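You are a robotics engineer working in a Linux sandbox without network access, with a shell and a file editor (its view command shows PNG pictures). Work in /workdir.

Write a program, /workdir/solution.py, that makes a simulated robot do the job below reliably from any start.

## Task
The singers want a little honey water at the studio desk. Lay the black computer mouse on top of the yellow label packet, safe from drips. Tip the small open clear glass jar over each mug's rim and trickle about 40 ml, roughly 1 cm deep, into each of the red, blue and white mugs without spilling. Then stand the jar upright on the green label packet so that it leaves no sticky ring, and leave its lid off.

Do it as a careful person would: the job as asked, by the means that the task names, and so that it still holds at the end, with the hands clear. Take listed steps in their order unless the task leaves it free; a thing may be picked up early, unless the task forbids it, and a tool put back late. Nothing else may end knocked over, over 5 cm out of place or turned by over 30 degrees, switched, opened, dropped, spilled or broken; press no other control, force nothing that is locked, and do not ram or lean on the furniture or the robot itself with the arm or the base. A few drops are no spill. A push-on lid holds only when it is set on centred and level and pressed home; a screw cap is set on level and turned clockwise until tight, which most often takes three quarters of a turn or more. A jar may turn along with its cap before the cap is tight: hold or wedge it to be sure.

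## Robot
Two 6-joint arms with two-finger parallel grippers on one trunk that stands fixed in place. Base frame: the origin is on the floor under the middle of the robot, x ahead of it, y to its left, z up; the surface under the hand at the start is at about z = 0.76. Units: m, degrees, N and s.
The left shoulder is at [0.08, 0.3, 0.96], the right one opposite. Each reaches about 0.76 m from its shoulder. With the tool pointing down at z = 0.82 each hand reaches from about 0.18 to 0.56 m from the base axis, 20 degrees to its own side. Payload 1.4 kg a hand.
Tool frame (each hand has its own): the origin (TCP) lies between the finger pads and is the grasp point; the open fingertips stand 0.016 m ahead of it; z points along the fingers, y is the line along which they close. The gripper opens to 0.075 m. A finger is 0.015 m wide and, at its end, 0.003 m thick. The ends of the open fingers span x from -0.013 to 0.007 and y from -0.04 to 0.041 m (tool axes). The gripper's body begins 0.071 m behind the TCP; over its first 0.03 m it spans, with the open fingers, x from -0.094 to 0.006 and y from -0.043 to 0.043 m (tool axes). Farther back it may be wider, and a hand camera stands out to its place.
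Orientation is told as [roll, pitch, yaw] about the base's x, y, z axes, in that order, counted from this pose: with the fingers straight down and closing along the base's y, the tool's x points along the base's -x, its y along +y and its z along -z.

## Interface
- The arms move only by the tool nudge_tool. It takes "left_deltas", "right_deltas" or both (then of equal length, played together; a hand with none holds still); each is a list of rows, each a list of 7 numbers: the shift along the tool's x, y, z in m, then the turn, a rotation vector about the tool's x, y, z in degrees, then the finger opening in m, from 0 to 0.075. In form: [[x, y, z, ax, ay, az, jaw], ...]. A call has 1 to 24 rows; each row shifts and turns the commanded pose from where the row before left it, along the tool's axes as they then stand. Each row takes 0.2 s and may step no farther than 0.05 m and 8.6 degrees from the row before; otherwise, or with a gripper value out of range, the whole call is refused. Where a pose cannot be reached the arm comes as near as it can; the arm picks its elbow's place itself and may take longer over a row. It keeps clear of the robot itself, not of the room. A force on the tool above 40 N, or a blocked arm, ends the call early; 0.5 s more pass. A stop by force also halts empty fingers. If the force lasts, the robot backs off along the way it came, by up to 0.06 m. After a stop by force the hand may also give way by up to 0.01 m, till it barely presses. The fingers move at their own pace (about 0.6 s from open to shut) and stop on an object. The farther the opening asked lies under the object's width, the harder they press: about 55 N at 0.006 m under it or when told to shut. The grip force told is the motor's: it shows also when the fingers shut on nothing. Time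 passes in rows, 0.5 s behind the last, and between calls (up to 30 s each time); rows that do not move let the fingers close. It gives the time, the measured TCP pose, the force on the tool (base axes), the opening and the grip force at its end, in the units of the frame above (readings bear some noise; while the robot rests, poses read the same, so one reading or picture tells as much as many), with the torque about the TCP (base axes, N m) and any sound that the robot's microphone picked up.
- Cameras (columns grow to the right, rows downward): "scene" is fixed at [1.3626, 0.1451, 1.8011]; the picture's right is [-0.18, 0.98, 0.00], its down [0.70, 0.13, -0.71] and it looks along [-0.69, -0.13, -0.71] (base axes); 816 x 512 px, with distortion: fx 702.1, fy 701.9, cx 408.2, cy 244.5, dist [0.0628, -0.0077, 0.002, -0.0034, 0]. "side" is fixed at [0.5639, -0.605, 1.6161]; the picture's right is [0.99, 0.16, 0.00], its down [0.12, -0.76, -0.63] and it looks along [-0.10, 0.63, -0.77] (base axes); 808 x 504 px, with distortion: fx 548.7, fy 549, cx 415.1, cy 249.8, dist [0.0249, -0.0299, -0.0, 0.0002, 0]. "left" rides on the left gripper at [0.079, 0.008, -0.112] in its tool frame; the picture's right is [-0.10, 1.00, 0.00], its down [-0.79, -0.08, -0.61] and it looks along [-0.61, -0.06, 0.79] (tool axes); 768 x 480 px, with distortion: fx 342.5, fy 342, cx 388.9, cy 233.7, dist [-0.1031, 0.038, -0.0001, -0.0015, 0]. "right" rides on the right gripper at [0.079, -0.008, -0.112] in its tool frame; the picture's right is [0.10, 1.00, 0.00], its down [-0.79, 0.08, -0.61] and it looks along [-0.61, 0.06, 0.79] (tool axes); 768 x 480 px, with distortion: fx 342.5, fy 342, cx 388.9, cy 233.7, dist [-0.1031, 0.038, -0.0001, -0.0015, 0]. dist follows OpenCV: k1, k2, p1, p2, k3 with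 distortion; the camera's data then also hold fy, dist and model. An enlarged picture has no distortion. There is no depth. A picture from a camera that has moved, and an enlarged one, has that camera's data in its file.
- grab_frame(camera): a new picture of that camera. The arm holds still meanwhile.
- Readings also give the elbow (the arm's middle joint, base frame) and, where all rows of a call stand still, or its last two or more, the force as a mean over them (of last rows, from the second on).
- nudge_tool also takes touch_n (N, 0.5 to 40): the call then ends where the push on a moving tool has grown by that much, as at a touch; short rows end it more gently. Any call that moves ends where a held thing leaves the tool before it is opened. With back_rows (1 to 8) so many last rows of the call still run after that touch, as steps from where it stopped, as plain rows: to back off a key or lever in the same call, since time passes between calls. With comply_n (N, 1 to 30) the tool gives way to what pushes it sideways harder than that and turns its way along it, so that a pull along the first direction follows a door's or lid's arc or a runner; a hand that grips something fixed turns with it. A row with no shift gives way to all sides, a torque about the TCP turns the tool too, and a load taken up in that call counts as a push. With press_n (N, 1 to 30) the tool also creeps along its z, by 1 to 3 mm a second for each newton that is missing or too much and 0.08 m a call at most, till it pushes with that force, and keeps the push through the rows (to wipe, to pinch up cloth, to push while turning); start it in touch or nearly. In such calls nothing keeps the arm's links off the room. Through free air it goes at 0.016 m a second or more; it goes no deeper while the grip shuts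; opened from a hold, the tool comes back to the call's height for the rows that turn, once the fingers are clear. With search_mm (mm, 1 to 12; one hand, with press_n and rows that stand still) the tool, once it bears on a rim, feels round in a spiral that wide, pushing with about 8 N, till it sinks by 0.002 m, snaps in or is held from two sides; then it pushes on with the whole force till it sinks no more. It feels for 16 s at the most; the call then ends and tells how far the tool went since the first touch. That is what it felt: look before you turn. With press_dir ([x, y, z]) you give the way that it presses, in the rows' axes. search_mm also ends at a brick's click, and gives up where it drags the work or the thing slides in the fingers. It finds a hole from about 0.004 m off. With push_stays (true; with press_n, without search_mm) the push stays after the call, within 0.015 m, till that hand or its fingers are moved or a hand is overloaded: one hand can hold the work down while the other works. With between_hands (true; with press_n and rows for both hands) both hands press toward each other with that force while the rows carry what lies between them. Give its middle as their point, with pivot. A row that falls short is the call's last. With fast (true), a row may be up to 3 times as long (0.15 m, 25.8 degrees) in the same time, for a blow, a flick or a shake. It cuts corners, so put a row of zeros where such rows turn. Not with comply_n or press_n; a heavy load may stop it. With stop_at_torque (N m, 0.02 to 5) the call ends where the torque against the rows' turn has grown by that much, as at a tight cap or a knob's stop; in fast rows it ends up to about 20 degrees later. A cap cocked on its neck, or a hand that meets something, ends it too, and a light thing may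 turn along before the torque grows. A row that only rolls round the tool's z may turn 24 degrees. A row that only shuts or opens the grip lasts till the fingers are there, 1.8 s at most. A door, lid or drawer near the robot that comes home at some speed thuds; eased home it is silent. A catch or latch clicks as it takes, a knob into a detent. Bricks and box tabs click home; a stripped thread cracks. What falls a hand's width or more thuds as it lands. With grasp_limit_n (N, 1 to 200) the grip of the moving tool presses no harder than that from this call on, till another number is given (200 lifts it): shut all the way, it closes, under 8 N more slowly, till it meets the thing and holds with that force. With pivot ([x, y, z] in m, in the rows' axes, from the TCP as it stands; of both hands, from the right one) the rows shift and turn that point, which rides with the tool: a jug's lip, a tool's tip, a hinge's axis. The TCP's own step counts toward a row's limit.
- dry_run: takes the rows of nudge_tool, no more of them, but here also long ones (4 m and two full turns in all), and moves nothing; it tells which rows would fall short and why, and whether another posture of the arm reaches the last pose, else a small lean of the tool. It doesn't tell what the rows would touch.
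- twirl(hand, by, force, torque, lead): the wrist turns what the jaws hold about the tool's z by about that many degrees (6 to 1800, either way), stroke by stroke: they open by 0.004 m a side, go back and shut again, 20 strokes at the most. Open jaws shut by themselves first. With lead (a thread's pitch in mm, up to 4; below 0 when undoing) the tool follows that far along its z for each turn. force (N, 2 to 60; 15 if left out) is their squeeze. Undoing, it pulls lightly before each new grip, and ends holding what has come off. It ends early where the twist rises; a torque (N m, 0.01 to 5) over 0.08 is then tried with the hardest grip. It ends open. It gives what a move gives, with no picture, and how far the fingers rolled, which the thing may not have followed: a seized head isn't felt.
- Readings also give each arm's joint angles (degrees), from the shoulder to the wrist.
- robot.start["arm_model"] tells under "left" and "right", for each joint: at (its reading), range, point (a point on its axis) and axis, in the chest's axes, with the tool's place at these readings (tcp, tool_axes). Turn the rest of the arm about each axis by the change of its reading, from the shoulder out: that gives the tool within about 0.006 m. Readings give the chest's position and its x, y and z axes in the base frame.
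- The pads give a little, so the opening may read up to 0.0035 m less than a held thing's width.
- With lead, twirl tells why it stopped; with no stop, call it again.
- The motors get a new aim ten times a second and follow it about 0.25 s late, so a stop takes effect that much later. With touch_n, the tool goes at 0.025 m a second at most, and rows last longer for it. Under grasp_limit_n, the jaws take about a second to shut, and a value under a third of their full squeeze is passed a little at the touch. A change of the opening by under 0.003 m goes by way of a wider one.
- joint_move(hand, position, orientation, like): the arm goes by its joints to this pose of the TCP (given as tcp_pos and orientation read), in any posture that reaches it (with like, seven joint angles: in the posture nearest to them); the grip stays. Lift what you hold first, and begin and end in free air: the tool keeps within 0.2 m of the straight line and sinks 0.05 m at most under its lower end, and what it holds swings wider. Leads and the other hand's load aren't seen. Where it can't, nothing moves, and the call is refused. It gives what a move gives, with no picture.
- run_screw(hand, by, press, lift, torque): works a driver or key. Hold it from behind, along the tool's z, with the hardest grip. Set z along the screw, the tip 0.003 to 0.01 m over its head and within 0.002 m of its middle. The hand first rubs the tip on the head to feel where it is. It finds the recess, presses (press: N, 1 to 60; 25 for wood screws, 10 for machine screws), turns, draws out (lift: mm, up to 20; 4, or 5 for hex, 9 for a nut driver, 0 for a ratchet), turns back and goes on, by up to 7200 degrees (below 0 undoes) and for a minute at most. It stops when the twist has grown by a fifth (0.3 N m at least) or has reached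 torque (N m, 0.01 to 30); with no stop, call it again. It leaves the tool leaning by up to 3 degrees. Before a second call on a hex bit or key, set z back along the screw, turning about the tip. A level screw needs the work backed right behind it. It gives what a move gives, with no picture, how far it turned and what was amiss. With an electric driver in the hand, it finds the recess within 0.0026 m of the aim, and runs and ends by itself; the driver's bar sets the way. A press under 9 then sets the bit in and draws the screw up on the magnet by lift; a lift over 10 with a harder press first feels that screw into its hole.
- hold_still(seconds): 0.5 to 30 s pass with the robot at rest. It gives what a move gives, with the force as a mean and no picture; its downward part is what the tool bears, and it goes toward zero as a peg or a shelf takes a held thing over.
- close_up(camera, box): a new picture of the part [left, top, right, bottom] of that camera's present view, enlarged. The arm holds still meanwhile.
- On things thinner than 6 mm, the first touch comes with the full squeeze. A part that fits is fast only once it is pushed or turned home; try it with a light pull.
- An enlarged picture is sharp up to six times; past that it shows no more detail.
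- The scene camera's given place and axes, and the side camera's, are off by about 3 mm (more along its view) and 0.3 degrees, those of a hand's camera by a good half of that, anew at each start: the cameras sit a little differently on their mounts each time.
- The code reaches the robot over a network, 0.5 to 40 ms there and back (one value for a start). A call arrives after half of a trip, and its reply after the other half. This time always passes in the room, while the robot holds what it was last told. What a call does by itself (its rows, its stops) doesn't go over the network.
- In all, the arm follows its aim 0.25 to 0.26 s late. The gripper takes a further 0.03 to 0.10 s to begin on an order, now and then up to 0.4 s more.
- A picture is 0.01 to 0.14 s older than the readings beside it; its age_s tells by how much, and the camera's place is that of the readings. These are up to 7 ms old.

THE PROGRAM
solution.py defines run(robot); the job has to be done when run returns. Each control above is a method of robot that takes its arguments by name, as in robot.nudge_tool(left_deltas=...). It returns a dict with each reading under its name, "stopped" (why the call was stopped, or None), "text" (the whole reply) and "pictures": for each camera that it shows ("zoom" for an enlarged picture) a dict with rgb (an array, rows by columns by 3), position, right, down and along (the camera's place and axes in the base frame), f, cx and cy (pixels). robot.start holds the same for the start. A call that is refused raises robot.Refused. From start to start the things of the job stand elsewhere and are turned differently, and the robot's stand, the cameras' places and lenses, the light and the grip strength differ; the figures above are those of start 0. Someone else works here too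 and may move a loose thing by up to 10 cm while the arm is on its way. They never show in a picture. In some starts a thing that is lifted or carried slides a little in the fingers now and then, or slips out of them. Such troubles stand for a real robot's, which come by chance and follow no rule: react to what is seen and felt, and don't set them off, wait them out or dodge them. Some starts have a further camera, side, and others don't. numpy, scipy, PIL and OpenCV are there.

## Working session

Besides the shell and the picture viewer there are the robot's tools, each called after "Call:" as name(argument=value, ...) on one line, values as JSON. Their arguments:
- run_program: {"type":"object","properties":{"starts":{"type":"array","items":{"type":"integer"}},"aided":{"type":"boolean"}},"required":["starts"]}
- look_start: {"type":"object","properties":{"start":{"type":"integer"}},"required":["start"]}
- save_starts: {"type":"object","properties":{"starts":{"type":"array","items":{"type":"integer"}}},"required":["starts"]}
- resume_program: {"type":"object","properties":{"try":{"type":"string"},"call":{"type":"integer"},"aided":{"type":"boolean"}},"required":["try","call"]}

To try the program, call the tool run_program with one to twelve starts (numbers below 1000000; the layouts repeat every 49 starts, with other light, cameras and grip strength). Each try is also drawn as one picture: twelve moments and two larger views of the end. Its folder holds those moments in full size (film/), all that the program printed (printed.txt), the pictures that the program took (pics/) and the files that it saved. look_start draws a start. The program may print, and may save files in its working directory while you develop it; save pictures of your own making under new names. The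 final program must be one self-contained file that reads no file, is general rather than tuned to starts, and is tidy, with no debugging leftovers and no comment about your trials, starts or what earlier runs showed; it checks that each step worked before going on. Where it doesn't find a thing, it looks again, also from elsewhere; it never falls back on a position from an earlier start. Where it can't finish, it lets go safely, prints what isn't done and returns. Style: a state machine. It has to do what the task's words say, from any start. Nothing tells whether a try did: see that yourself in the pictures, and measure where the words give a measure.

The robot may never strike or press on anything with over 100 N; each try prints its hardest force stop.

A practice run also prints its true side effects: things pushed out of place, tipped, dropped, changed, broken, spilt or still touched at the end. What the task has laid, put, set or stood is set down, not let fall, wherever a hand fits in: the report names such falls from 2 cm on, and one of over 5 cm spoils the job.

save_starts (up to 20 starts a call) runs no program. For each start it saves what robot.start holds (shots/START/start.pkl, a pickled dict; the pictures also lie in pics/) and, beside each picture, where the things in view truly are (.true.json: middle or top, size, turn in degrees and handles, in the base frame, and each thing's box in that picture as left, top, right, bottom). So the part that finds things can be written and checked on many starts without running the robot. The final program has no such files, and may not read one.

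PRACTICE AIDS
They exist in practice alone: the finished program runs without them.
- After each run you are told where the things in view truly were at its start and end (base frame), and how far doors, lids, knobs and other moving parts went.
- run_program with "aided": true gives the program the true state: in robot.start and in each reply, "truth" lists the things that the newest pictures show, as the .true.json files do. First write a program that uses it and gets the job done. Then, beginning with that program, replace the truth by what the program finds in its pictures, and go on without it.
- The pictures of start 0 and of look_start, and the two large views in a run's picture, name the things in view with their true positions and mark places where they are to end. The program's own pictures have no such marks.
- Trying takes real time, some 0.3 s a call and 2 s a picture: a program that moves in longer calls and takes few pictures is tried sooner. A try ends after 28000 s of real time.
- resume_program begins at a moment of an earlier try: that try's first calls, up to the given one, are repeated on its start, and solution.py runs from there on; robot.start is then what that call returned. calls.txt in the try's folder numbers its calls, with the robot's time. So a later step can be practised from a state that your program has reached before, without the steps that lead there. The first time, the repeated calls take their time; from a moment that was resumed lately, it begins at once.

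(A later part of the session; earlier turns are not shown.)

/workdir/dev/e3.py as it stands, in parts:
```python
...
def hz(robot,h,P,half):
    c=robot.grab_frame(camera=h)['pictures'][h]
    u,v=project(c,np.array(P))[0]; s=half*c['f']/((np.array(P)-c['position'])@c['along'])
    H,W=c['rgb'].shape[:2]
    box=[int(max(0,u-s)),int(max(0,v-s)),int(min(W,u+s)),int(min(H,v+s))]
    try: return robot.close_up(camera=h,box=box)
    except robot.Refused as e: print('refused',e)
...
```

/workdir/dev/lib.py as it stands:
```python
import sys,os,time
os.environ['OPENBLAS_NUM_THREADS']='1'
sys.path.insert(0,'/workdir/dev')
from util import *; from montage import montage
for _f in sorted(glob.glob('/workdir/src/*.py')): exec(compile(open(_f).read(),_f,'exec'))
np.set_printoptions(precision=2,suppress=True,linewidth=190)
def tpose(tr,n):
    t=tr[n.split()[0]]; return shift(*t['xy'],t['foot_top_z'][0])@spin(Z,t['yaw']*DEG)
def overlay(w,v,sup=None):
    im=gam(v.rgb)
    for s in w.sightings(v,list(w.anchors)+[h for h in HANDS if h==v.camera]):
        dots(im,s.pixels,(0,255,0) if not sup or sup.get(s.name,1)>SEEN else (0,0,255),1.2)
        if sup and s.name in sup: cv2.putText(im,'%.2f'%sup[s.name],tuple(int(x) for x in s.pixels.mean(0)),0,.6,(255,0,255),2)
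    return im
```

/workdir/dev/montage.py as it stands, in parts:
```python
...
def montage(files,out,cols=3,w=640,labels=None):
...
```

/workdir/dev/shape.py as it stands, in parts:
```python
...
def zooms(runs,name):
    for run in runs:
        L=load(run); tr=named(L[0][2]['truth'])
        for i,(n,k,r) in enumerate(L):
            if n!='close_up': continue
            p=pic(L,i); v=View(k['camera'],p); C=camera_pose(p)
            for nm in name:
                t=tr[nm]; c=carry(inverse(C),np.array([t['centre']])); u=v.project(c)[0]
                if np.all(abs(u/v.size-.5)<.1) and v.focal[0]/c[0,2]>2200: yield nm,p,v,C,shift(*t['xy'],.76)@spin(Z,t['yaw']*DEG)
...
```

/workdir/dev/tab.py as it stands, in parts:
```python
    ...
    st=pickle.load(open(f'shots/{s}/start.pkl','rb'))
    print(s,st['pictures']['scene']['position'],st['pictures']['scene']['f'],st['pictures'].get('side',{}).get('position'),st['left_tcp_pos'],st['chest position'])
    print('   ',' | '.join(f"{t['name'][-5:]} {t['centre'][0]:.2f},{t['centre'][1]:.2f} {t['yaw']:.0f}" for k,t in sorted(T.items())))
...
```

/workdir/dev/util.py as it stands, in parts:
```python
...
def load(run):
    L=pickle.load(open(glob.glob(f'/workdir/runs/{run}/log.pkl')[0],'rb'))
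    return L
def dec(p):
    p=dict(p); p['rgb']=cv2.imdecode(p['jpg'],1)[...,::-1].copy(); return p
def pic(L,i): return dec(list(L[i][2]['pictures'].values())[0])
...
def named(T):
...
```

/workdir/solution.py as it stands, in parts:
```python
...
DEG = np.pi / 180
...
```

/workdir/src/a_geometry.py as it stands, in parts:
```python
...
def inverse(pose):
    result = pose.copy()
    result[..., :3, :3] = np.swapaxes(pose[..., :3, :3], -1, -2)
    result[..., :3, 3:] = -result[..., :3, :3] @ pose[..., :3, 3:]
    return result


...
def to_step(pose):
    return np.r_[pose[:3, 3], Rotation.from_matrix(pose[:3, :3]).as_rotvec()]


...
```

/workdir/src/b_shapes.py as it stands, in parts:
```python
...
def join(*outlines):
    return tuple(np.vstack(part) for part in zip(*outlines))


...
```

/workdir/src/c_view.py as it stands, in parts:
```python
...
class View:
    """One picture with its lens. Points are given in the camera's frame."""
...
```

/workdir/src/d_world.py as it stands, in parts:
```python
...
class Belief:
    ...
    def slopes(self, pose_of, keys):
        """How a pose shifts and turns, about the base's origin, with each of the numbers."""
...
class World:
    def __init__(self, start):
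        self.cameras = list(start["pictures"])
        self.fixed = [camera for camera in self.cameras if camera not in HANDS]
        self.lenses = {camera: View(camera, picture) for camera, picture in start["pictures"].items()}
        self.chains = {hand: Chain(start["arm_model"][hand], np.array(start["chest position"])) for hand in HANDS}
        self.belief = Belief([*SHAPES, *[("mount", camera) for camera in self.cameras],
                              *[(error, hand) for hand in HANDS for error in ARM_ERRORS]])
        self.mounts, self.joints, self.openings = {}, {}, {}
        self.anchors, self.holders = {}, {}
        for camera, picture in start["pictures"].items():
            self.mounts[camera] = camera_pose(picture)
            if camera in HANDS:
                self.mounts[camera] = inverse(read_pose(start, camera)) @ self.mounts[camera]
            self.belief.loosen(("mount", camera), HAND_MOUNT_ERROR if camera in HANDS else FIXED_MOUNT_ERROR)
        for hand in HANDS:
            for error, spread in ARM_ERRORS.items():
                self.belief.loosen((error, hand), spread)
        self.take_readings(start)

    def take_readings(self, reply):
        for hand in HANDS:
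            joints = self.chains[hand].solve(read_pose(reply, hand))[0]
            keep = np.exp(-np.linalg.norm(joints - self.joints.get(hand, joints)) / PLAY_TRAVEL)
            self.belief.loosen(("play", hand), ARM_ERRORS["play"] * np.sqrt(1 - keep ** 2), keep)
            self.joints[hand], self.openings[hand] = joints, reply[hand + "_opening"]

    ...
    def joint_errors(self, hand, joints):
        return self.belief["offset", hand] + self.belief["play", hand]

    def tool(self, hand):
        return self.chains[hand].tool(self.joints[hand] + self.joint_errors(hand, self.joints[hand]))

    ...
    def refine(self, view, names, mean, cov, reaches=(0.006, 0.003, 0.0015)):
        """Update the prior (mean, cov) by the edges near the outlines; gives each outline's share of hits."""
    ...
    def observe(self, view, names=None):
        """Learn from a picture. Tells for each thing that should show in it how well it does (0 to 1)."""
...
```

```bash
cd /workdir; cat > dev/t3.py <<'E'
from lib import *
run=sys.argv[1]; L=load(run); st=dict(L[0][2]); st['pictures']={c:dec(p) for c,p in st['pictures'].items()}
w=World(st); tr=named(st['truth'])
for n in SHAPES: w.put(n,tpose(tr,n),[5e-4,5e-4,2e-4,1e-3,1e-3,.006])
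ims=[]; D=[]
for i,(n,k,r) in enumerate(L[1:],1):
    if 'left_tcp_pos' in r: w.take_readings(r)
    if n in('grab_frame','close_up'):
        v=View(k['camera'],pic(L,i)); t=time.time(); sup=w.observe(v); t=time.time()-t
        h=v.camera
        if h in HANDS:
            su=w.surprise; f=w.refine(v,[h],w.belief.mean.copy(),w.belief.cov)
            e=w.joint_errors(h,w.joints[h]); S=w.belief.slopes(lambda:w.tool(h),[(x,h) for x in ARM_ERRORS]); S[:3]+=np.cross(S[3:].T,w.tool(h)[:3,3]).T; C=S@w.belief.cov@S.T
            T=w.chains[h].tool(w.joints[h]); d=np.r_[(w.tool(h)-T)[:3,3],to_step(w.tool(h)@inverse(T))[3:]]
            u=np.array([1000]*3+[1/DEG]*3)
            print(i,h[0],'%.1fs'%t,''.join(str(min(9,int(x*10))) for x in sup.values()).ljust(7),'%3.0f'%su,'dq',np.round(e/DEG,1),'d',np.round(d*u,1),'sd',np.round(np.sqrt(np.diag(C))*u,1)[[0,2,4]])
            D.append((h,w.joints[h].copy(),d,C,sup,i))
            ims.append(overlay(w,v,sup))
for c in w.cameras: print(c,w.belief['mount',c]*u)
pickle.dump((D,w.chains['left'].__dict__,w.chains['right'].__dict__),open(f'out/cal_{run}.pkl','wb'))
montage(ims[::6][:9],f'out/{run}.png',3,640)
E
python3 dev/t3.py 005_start8 > out/a.txt & python3 dev/t3.py 005_start20 > out/b.txt; wait; cat out/a.txt; tail -4 out/b.txt
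```

```text
22 l 0.6s 89979    15 dq [-2.3 -1.2  0.2  0.4  4.7 -1.4] d [-3.6 -1.8  6.8  2.9 -1.9  1.2] sd [1.9 1.5 0.3]
24 l 0.6s 9997998  15 dq [-2.4 -0.6 -0.5  0.5  4.1 -1.4] d [-0.8 -1.9  5.7  3.  -1.8  0.2] sd [1.2 1.2 0.2]
26 l 0.5s 99879    10 dq [-1.8 -0.5 -1.1  1.3  4.  -0.9] d [-0.7  0.8  8.4  2.5 -1.4  1.1] sd [1.3 1.3 0.3]
28 l 0.5s 99998    15 dq [-2.3 -0.  -0.8  0.5  4.4 -1. ] d [ 0.3 -1.4  5.1  2.1 -2.4  1. ] sd [1.3 1.1 0.2]
30 l 0.5s 99979    12 dq [-2.2 -0.2 -0.6  0.3  4.6 -0.8] d [-0.6 -3.8  2.6  3.  -2.   0.8] sd [1.1 0.9 0.2]
32 l 0.5s 89996     6 dq [-2.1 -0.  -0.8  0.4  4.9 -0.8] d [-1.2 -4.1  3.8  2.9 -2.3  1.1] sd [1.  0.7 0.2]
34 l 0.4s 9989      3 dq [-2.1  0.2 -0.9  0.6  5.1 -0.8] d [-0.8 -4.2  3.2  3.2 -2.2  1.3] sd [1.  0.7 0.2]
36 l 0.5s 8998      7 dq [-1.9  0.7 -1.1  0.4  4.6 -0.5] d [-0.1 -4.6 -0.8  2.5 -2.6  1. ] sd [0.8 0.9 0.2]
38 l 0.6s 998988   13 dq [-2.1  0.7 -1.3  0.4  4.4 -0.9] d [ 1.1 -4.5  1.4  2.7 -2.8  0.2] sd [0.6 0.8 0.2]
40 l 0.5s 99889     6 dq [-2.3  0.4 -1.1  0.3  5.1 -1. ] d [ 1.9 -3.   2.3  2.8 -3.1  0.8] sd [0.7 0.9 0.2]
42 l 0.5s 99869     8 dq [-2.2 -0.6 -0.3  0.2  4.8 -0.6] d [-0.2 -2.8  4.6  3.2 -1.7  1.1] sd [1.  0.7 0.2]
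44 l 0.4s 8899     10 dq [-1.9 -0.9 -0.1  0.3  4.4 -0.1] d [-0.1 -2.4  5.8  3.  -1.2  1.3] sd [1.4 1.1 0.2]
46 l 0.6s 899998   12 dq [-2.4 -0.8 -0.4  0.   5.1 -1.2] d [ 1.8  0.9  3.5  3.2 -2.1  1.2] sd [0.8 0.9 0.2]
48 l 0.6s 899978    7 dq [-2.6 -1.  -0.2  0.   4.9 -1.1] d [ 0.2 -0.3  4.2  3.  -2.   0.8] sd [0.8 0.9 0.2]
50 l 1.6s 898995    6 dq [-2.3  0.1 -0.7 -0.   4.6 -1.2] d [ 0.7 -3.8  5.5  3.  -2.9  0.2] sd [0.9 0.8 0.2]
52 l 0.8s 999897   10 dq [-2.2 -0.5 -0.5  0.1  4.7 -0.8] d [-0.8 -3.1  5.2  3.7 -1.8  0.4] sd [1.  0.9 0.2]
54 l 0.4s 9889     14 dq [-1.7 -0.8  0.1  0.2  4.5 -0.5] d [-1.7 -2.9  6.   3.6 -1.3  0.7] sd [1.1 1.2 0.2]
56 l 0.4s 98987     8 dq [-1.9 -0.1 -0.2 -0.1  4.6 -0.8] d [-1.4 -3.9  2.5  3.  -2.5  0.7] sd [0.7 0.6 0.2]
58 l 0.6s 9898998  12 dq [-2.1 -0.1 -0.2 -0.2  4.3 -0.9] d [ 0.  -4.2  2.   3.4 -2.3 -0.4] sd [0.6 0.7 0.2]
60 l 0.5s 98979    11 dq [-1.7 -0.2 -0.1 -0.2  3.7 -0.7] d [ 1.2 -1.4  2.4  3.3 -1.1 -0.1] sd [1.1 1.2 0.2]
62 l 0.5s 99978     9 dq [-1.7 -0.6 -0.  -0.2  4.6 -0.4] d [-0.5 -1.8  7.3  3.3 -2.1  0.7] sd [0.9 1.  0.2]
65 l 0.5s 99998    10 dq [-1.8  0.1 -0.4 -0.1  4.2 -0.7] d [-0.7 -3.8  2.2  2.1 -3.   0.5] sd [0.8 0.7 0.2]
69 l 0.3s 78        4 dq [-1.8 -0.7  0.3 -0.   3.9 -1. ] d [-1.2 -3.7  4.5  1.7 -0.9  1.8] sd [1.6 0.9 0.3]
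70 l 0.2s 9         3 dq [-1.8 -0.5  0.2 -0.1  3.8 -0.9] d [-0.5 -3.8  4.   1.6 -0.9  1.7] sd [1.4 0.8 0.3]
74 l 0.5s 9776      5 dq [-1.9 -0.5 -0.  -0.2  4.  -0.4] d [ 2.5 -4.3  2.2  2.5 -0.5  1.3] sd [1.4 0.9 0.2]
75 l 0.2s 9         6 dq [-2.  -0.2 -0.3 -0.2  3.9 -0.4] d [ 3.5 -4.7  1.6  2.4 -0.4  1.2] sd [1.3 0.8 0.2]
79 r 0.8s 9999989  19 dq [ 0.1  2.3 -1.8  2.8 -2.6 -2.1] d [ 2.6 -8.4 -5.2 -4.5  0.7  1.1] sd [0.8 1.  0.2]
81 r 0.7s 8799989  13 dq [ 0.8  2.2 -2.5  3.3 -2.7 -1.6] d [-0.8 -4.6 -2.5 -3.9  1.7  1.5] sd [0.7 0.9 0.2]
83 r 0.6s 788999    6 dq [-0.   2.5 -2.4  3.  -2.2 -2.1] d [ 2.8 -7.7 -1.4 -3.6  1.4  1.9] sd [0.7 0.9 0.2]
85 r 0.5s 89998    12 dq [ 0.3  2.3 -2.4  3.3 -2.4 -2.1] d [ 1.6 -5.7 -6.8 -4.4  1.1  0.7] sd [0.9 0.9 0.2]
87 r 0.5s 89988     9 dq [ 0.5  2.4 -2.8  3.7 -2.2 -2.3] d [ 0.7 -4.4 -4.6 -4.3  1.6  1.3] sd [0.7 0.6 0.2]
89 r 0.7s 988999   10 dq [ 1.   2.4 -2.5  3.5 -2.9 -1.7] d [-0.  -2.  -9.2 -4.   2.2  0.3] sd [0.7 0.6 0.2]
91 r 0.6s 899979    8 dq [ 0.4  2.9 -2.3  3.  -2.6 -2. ] d [  3.5  -5.4 -10.4  -4.    1.8  -0.1] sd [0.7 0.5 0.2]
93 r 0.8s 8889998  15 dq [ 1.1  2.9 -1.9  2.3 -2.7 -1.5] d [  2.1  -1.8 -11.1  -3.2   2.6  -0.1] sd [0.7 0.5 0.2]
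95 r 0.7s 9996978   9 dq [ 0.4  2.5 -1.9  2.8 -2.8 -1.9] d [ 1.5 -6.5 -7.5 -4.   1.3  0.6] sd [0.6 0.6 0.2]
97 r 0.9s 7899988  11 dq [ 0.8  2.4 -1.9  2.8 -2.6 -1.7] d [ 0.1 -3.9 -7.2 -3.6  1.8  0.9] sd [0.6 0.6 0.1]
99 r 0.6s 897998    8 dq [ 0.9  2.2 -2.4  3.3 -3.  -1.6] d [-0.  -3.4 -6.9 -3.8  1.5  0.7] sd [0.7 0.6 0.2]
101 r 0.7s 7889997  14 dq [ 1.4  2.1 -2.7  3.  -2.6 -0.6] d [ 0.9  3.  -6.9 -2.   2.6  1. ] sd [0.7 0.6 0.2]
103 r 0.7s 8988978  13 dq [ 0.8  2.4 -2.7  3.3 -2.5 -1.4] d [-0.1 -1.8 -7.2 -2.9  2.4  0.9] sd [0.7 0.7 0.1]
105 r 0.5s 97999    10 dq [ 0.9  2.2 -2.4  3.2 -2.5 -1.9] d [ 0.6  1.  -9.2 -3.4  2.2  0.8] sd [0.8 1.  0.2]
107 r 0.6s 78999    12 dq [ 0.2  2.2 -2.3  3.3 -2.5 -2.4] d [ 2.9 -5.6 -6.8 -4.8  0.2  0.8] sd [0.7 0.7 0.2]
109 r 0.5s 9789     10 dq [ 1.2  2.1 -2.9  3.9 -3.1 -1.8] d [-3.6 -1.6 -4.2 -4.1  2.1  1.4] sd [1.  1.  0.2]
111 r 0.5s 9999     11 dq [ 0.2  3.  -3.1  4.  -2.9 -2.5] d [  4.5  -6.6 -15.5  -5.   -0.3   0.8] sd [0.8 1.1 0.2]
113 r 0.7s 999989   17 dq [-0.2  2.7 -2.4  3.5 -2.4 -2.8] d [  4.8  -8.1 -13.5  -5.6  -0.3   1.2] sd [0.8 1.1 0.2]
115 r 0.6s 998898   12 dq [ 0.8  2.2 -1.7  3.  -2.4 -1.8] d [-2.8 -5.5 -2.9 -4.3  2.6  1.1] sd [0.8 0.9 0.2]
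117 r 0.6s 898999    9 dq [ 0.8  2.2 -1.9  3.1 -2.8 -1.6] d [-1.5 -5.6 -6.2 -4.5  2.1  0.5] sd [0.8 0.7 0.2]
119 r 0.7s 8979998  15 dq [ 1.   2.5 -1.3  2.4 -2.7 -1.7] d [-1.2 -4.9 -7.5 -4.4  2.3  0.4] sd [0.7 0.7 0.2]
121 r 0.7s 998899    8 dq [ 1.2  2.3 -2.2  3.3 -3.3 -1.8] d [  3.7   1.3 -11.4  -3.5   1.4  -0.1] sd [0.7 0.7 0.2]
scene [-0.47  0.4  -6.57  0.11  0.01  0.14]
right [ 0.89 -0.07  1.98 -0.04 -0.02  0.04]
left [ 0.16  0.91  1.52  0.03  0.03 -0.4 ]
side [ 1.69 -0.27 -3.66  0.07 -0.07  0.12]
scene [-0.5   1.97 -0.65  0.08  0.04  0.07]
right [-0.02  0.59 -1.22 -0.06  0.05  0.09]
left [-1.08  0.57  0.56  0.02 -0.14 -0.15]
side [-2.48 -1.44 -5.39  0.11 -0.02  0.12]
```

View /workdir/out/005_start8.png

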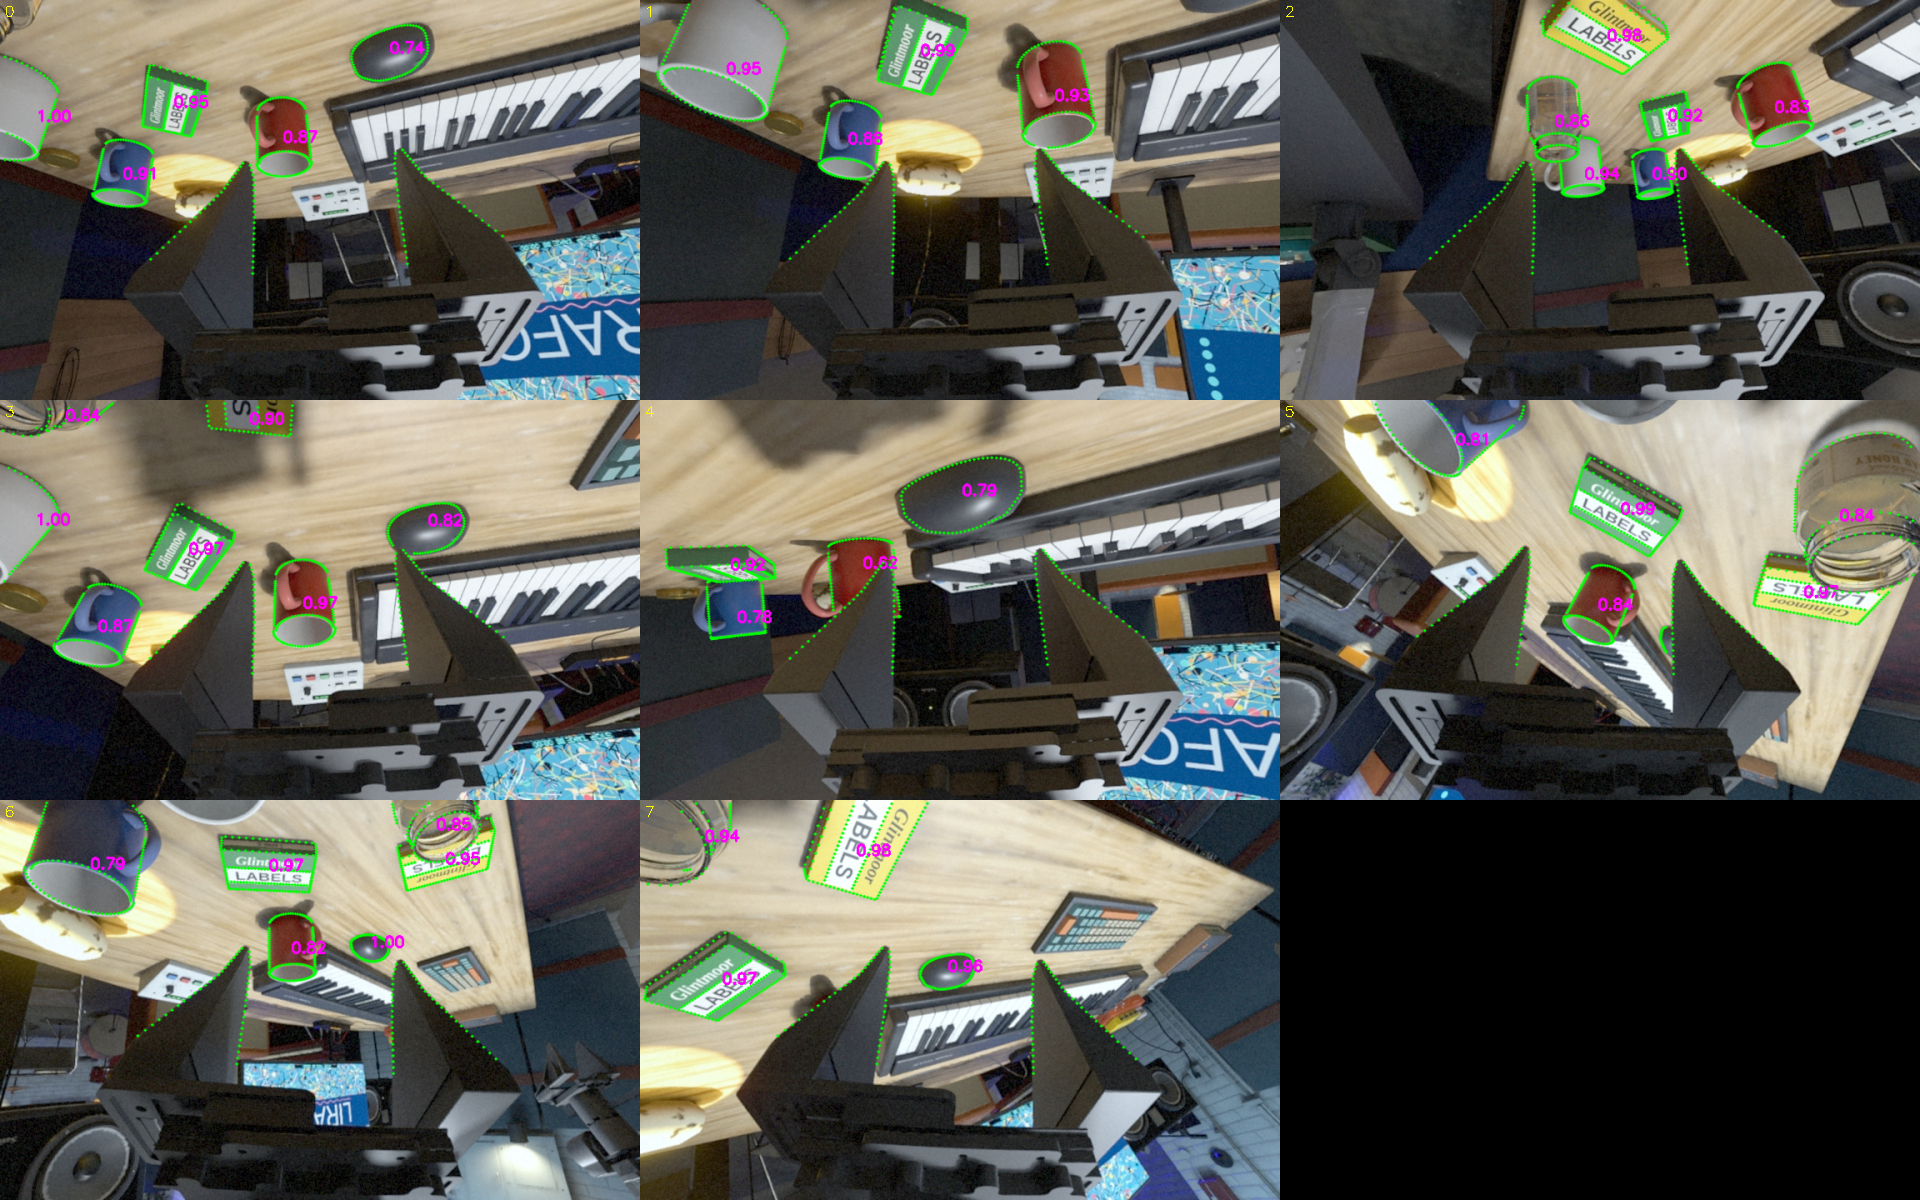

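```bash
cd /workdir && ls && wc -l src/*.py dev/*.py && cat src/_head.py src/a_geometry.py
```

```text
dev
out
pics
runs
shots
solution.py
src
start0
   25 src/_head.py
  123 src/a_geometry.py
  215 src/b_shapes.py
  111 src/c_view.py
  288 src/d_world.py
   53 dev/base.py
   17 dev/col.py
   25 dev/e1.py
   37 dev/e2.py
   64 dev/e3.py
   14 dev/lib.py
   17 dev/montage.py
   12 dev/proj.py
   14 dev/rec.py
   52 dev/shape.py
   33 dev/shape2.py
   31 dev/shape3.py
   34 dev/shape4.py
   14 dev/t1.py
   15 dev/t2.py
   21 dev/t3.py
   11 dev/tab.py
   30 dev/util.py
   16 dev/v1.py
   12 dev/v2.py
 1284 total
from collections import namedtuple

import cv2
import numpy as np
from scipy.linalg import block_diag
from scipy.spatial.transform import Rotation

X, Y, Z = 0, 1, 2
DEG = np.pi / 180
HANDS = ("left", "right")
DESK_Z = 0.76

# Standard deviations of what the readings and the cameras' data get wrong.
FIXED_MOUNT_ERROR = np.array([0.003, 0.003, 0.006, 0.3 * DEG, 0.3 * DEG, 0.3 * DEG])
HAND_MOUNT_ERROR = np.array([0.0015, 0.0015, 0.002, 0.17 * DEG, 0.17 * DEG, 0.17 * DEG])
ARM_ERRORS = {"offset": np.full(6, 2.0 * DEG), "play": np.full(6, 0.7 * DEG)}
PLAY_TRAVEL = 30 * DEG  # the joints' play is new after so much travel
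SEEN = 0.55  # share of an outline that must lie on edges

LINK_BALLS = [np.array([(x, 0, 0, 0.05) for x in (0.07, 0.135, 0.2, 0.264)]),
              np.array([(0.06, 0, 0.045, 0.045), (0.11, 0, 0.035, 0.04), (0.16, 0, 0.022, 0.04),
                        (0.21, 0, 0.01, 0.04), (0.252, 0, 0, 0.048)]),
              np.array([(0.035, 0, 0.05, 0.04), (0.074, 0, 0.06, 0.044)])]


# ----------------------------------------------------------------------------------------------
# Geometry. A pose is a 4 x 4 matrix; most helpers also take stacks of them.
# ----------------------------------------------------------------------------------------------

def unit(v):
    return v / np.maximum(np.linalg.norm(v, axis=-1, keepdims=True), 1e-12)


def wrap(angle):
    return (angle + np.pi) % (2 * np.pi) - np.pi


def shift(x=0.0, y=0.0, z=0.0):
    offset = np.stack(np.broadcast_arrays(x, y, z), -1)
    pose = np.tile(np.eye(4), offset.shape[:-1] + (1, 1))
    pose[..., :3, 3] = offset
    return pose


def spin(axis, angle):
    """The pose that turns by angle about the axis X, Y or Z."""
    angle = np.asarray(angle, float)
    i, j = (axis + 1) % 3, (axis + 2) % 3
    pose = np.tile(np.eye(4), angle.shape + (1, 1))
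    pose[..., i, i] = pose[..., j, j] = np.cos(angle)
    pose[..., j, i] = np.sin(angle)
    pose[..., i, j] = -pose[..., j, i]
    return pose


def inverse(pose):
    result = pose.copy()
    result[..., :3, :3] = np.swapaxes(pose[..., :3, :3], -1, -2)
    result[..., :3, 3:] = -result[..., :3, :3] @ pose[..., :3, 3:]
    return result


def carry(pose, points):
    """Points given in the frame of pose, told in the outer frame."""
    return points @ np.swapaxes(pose[..., :3, :3], -1, -2) + pose[..., None, :3, 3]


def from_step(step):
    """The pose for a shift and a rotation vector."""
    pose = np.eye(4)
    pose[:3, :3] = cv2.Rodrigues(np.array(step[3:], float))[0]
    pose[:3, 3] = step[:3]
    return pose


def to_step(pose):
    return np.r_[pose[:3, 3], Rotation.from_matrix(pose[:3, :3]).as_rotvec()]


def between(first, last, length=0.02, angle=5 * DEG):
    """Evenly spaced poses on the straight way from first (left out) to last."""
    step = to_step(inverse(first) @ last)
    count = int(np.ceil(max(np.linalg.norm(step[:3]) / length, np.linalg.norm(step[3:]) / angle, 1)))
    return np.array([first @ from_step(step * k / count) for k in range(1, count + 1)])


def pointing(heading, dip):
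    """The tool's turn with level jaws and the fingers pointing dip below the given heading."""
    return spin(Z, heading) @ spin(Y, np.asarray(dip) + np.pi / 2)


def lean_of(pose):
    return np.arccos(np.clip(pose[..., 2, 2], -1, 1))


def grid(*ranges):
    """All combinations of the given values, one flat array for each range."""
    return [axis.ravel() for axis in np.meshgrid(*ranges, indexing="ij")]


class Chain:
    """Kinematics of one arm. Joints: swing, shoulder, elbow, wrist dip, wrist swing, roll."""

    def __init__(self, model, chest):
        used = [0, 1, 3, 4, 5, 6]
        points = (np.array(model["point"]) + chest)[used]
        axes = np.array(model["axis"])[used]
        tool = shift(*(np.array(model["tcp"]) + chest))
        tool[:3, :3] = Rotation.from_matrix(np.array(model["tool_axes"]).T).as_matrix()
        wrist = points[5] + axes[5] * ((points[4] - points[5]) @ axes[5])
        self.foot = np.r_[points[0][:2], points[1][2]]
        self.lengths = np.linalg.norm(np.diff([self.foot, *points[1:4], wrist], axis=0), axis=1)
        self.wrist = carry(inverse(tool), wrist[None])[0]
        offsets = self.solve(tool)[0] - np.radians(model["at"])[used]
        offsets[[0, 4, 5]] = 0, -np.pi / 2, 0
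        self.limits = np.radians(model["range"])[used] + offsets[:, None]

    def frames(self, joints):
        """The frames of shoulder, elbow, both wrist joints and the tool; links run along x."""
        q, lengths = np.moveaxis(np.asarray(joints), -1, 0), self.lengths
        shoulder = shift(*self.foot) @ spin(Z, q[0]) @ shift(lengths[0]) @ spin(Y, q[1])
        elbow = shoulder @ shift(lengths[1]) @ spin(Y, q[2])
        dip = elbow @ shift(lengths[2]) @ spin(Y, q[3])
        swing = dip @ shift(lengths[3]) @ spin(Z, q[4])
        tool = swing @ spin(X, q[5]) @ spin(Y, np.pi / 2) @ shift(*-self.wrist)
        return shoulder, elbow, dip, swing, tool

    def tool(self, joints):
        return self.frames(joints)[-1]

    def solve(self, pose):
        """Joint angles for a tool pose, and the reach that is left over (below 0: too far)."""
        offset, upper, fore, link = self.lengths
        wrist = carry(pose, self.wrist[None])[..., 0, :] - self.foot
        swing = np.arctan2(wrist[..., 1], wrist[..., 0])
        local = spin(Z, -swing) @ pose
        dip = np.arctan2(-local[..., 2, 2], local[..., 0, 2])
        aside = np.arcsin(np.clip(local[..., 1, 2], -1, 1))
        roll = np.arctan2(local[..., 1, 0], local[..., 1, 1])
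        out = np.hypot(wrist[..., 0], wrist[..., 1]) - offset - link * np.cos(dip)
        up = wrist[..., 2] + link * np.sin(dip)
        span = np.hypot(out, up)
        elbow = np.arccos(np.clip((span ** 2 - upper ** 2 - fore ** 2) / (2 * upper * fore), -1, 1))
        shoulder = -np.arctan2(up, out) - np.arctan2(fore * np.sin(elbow), upper + fore * np.cos(elbow))
        joints = np.stack([swing, shoulder, elbow, wrap(dip - shoulder - elbow), aside, roll], -1)
        return joints, upper + fore - span
```

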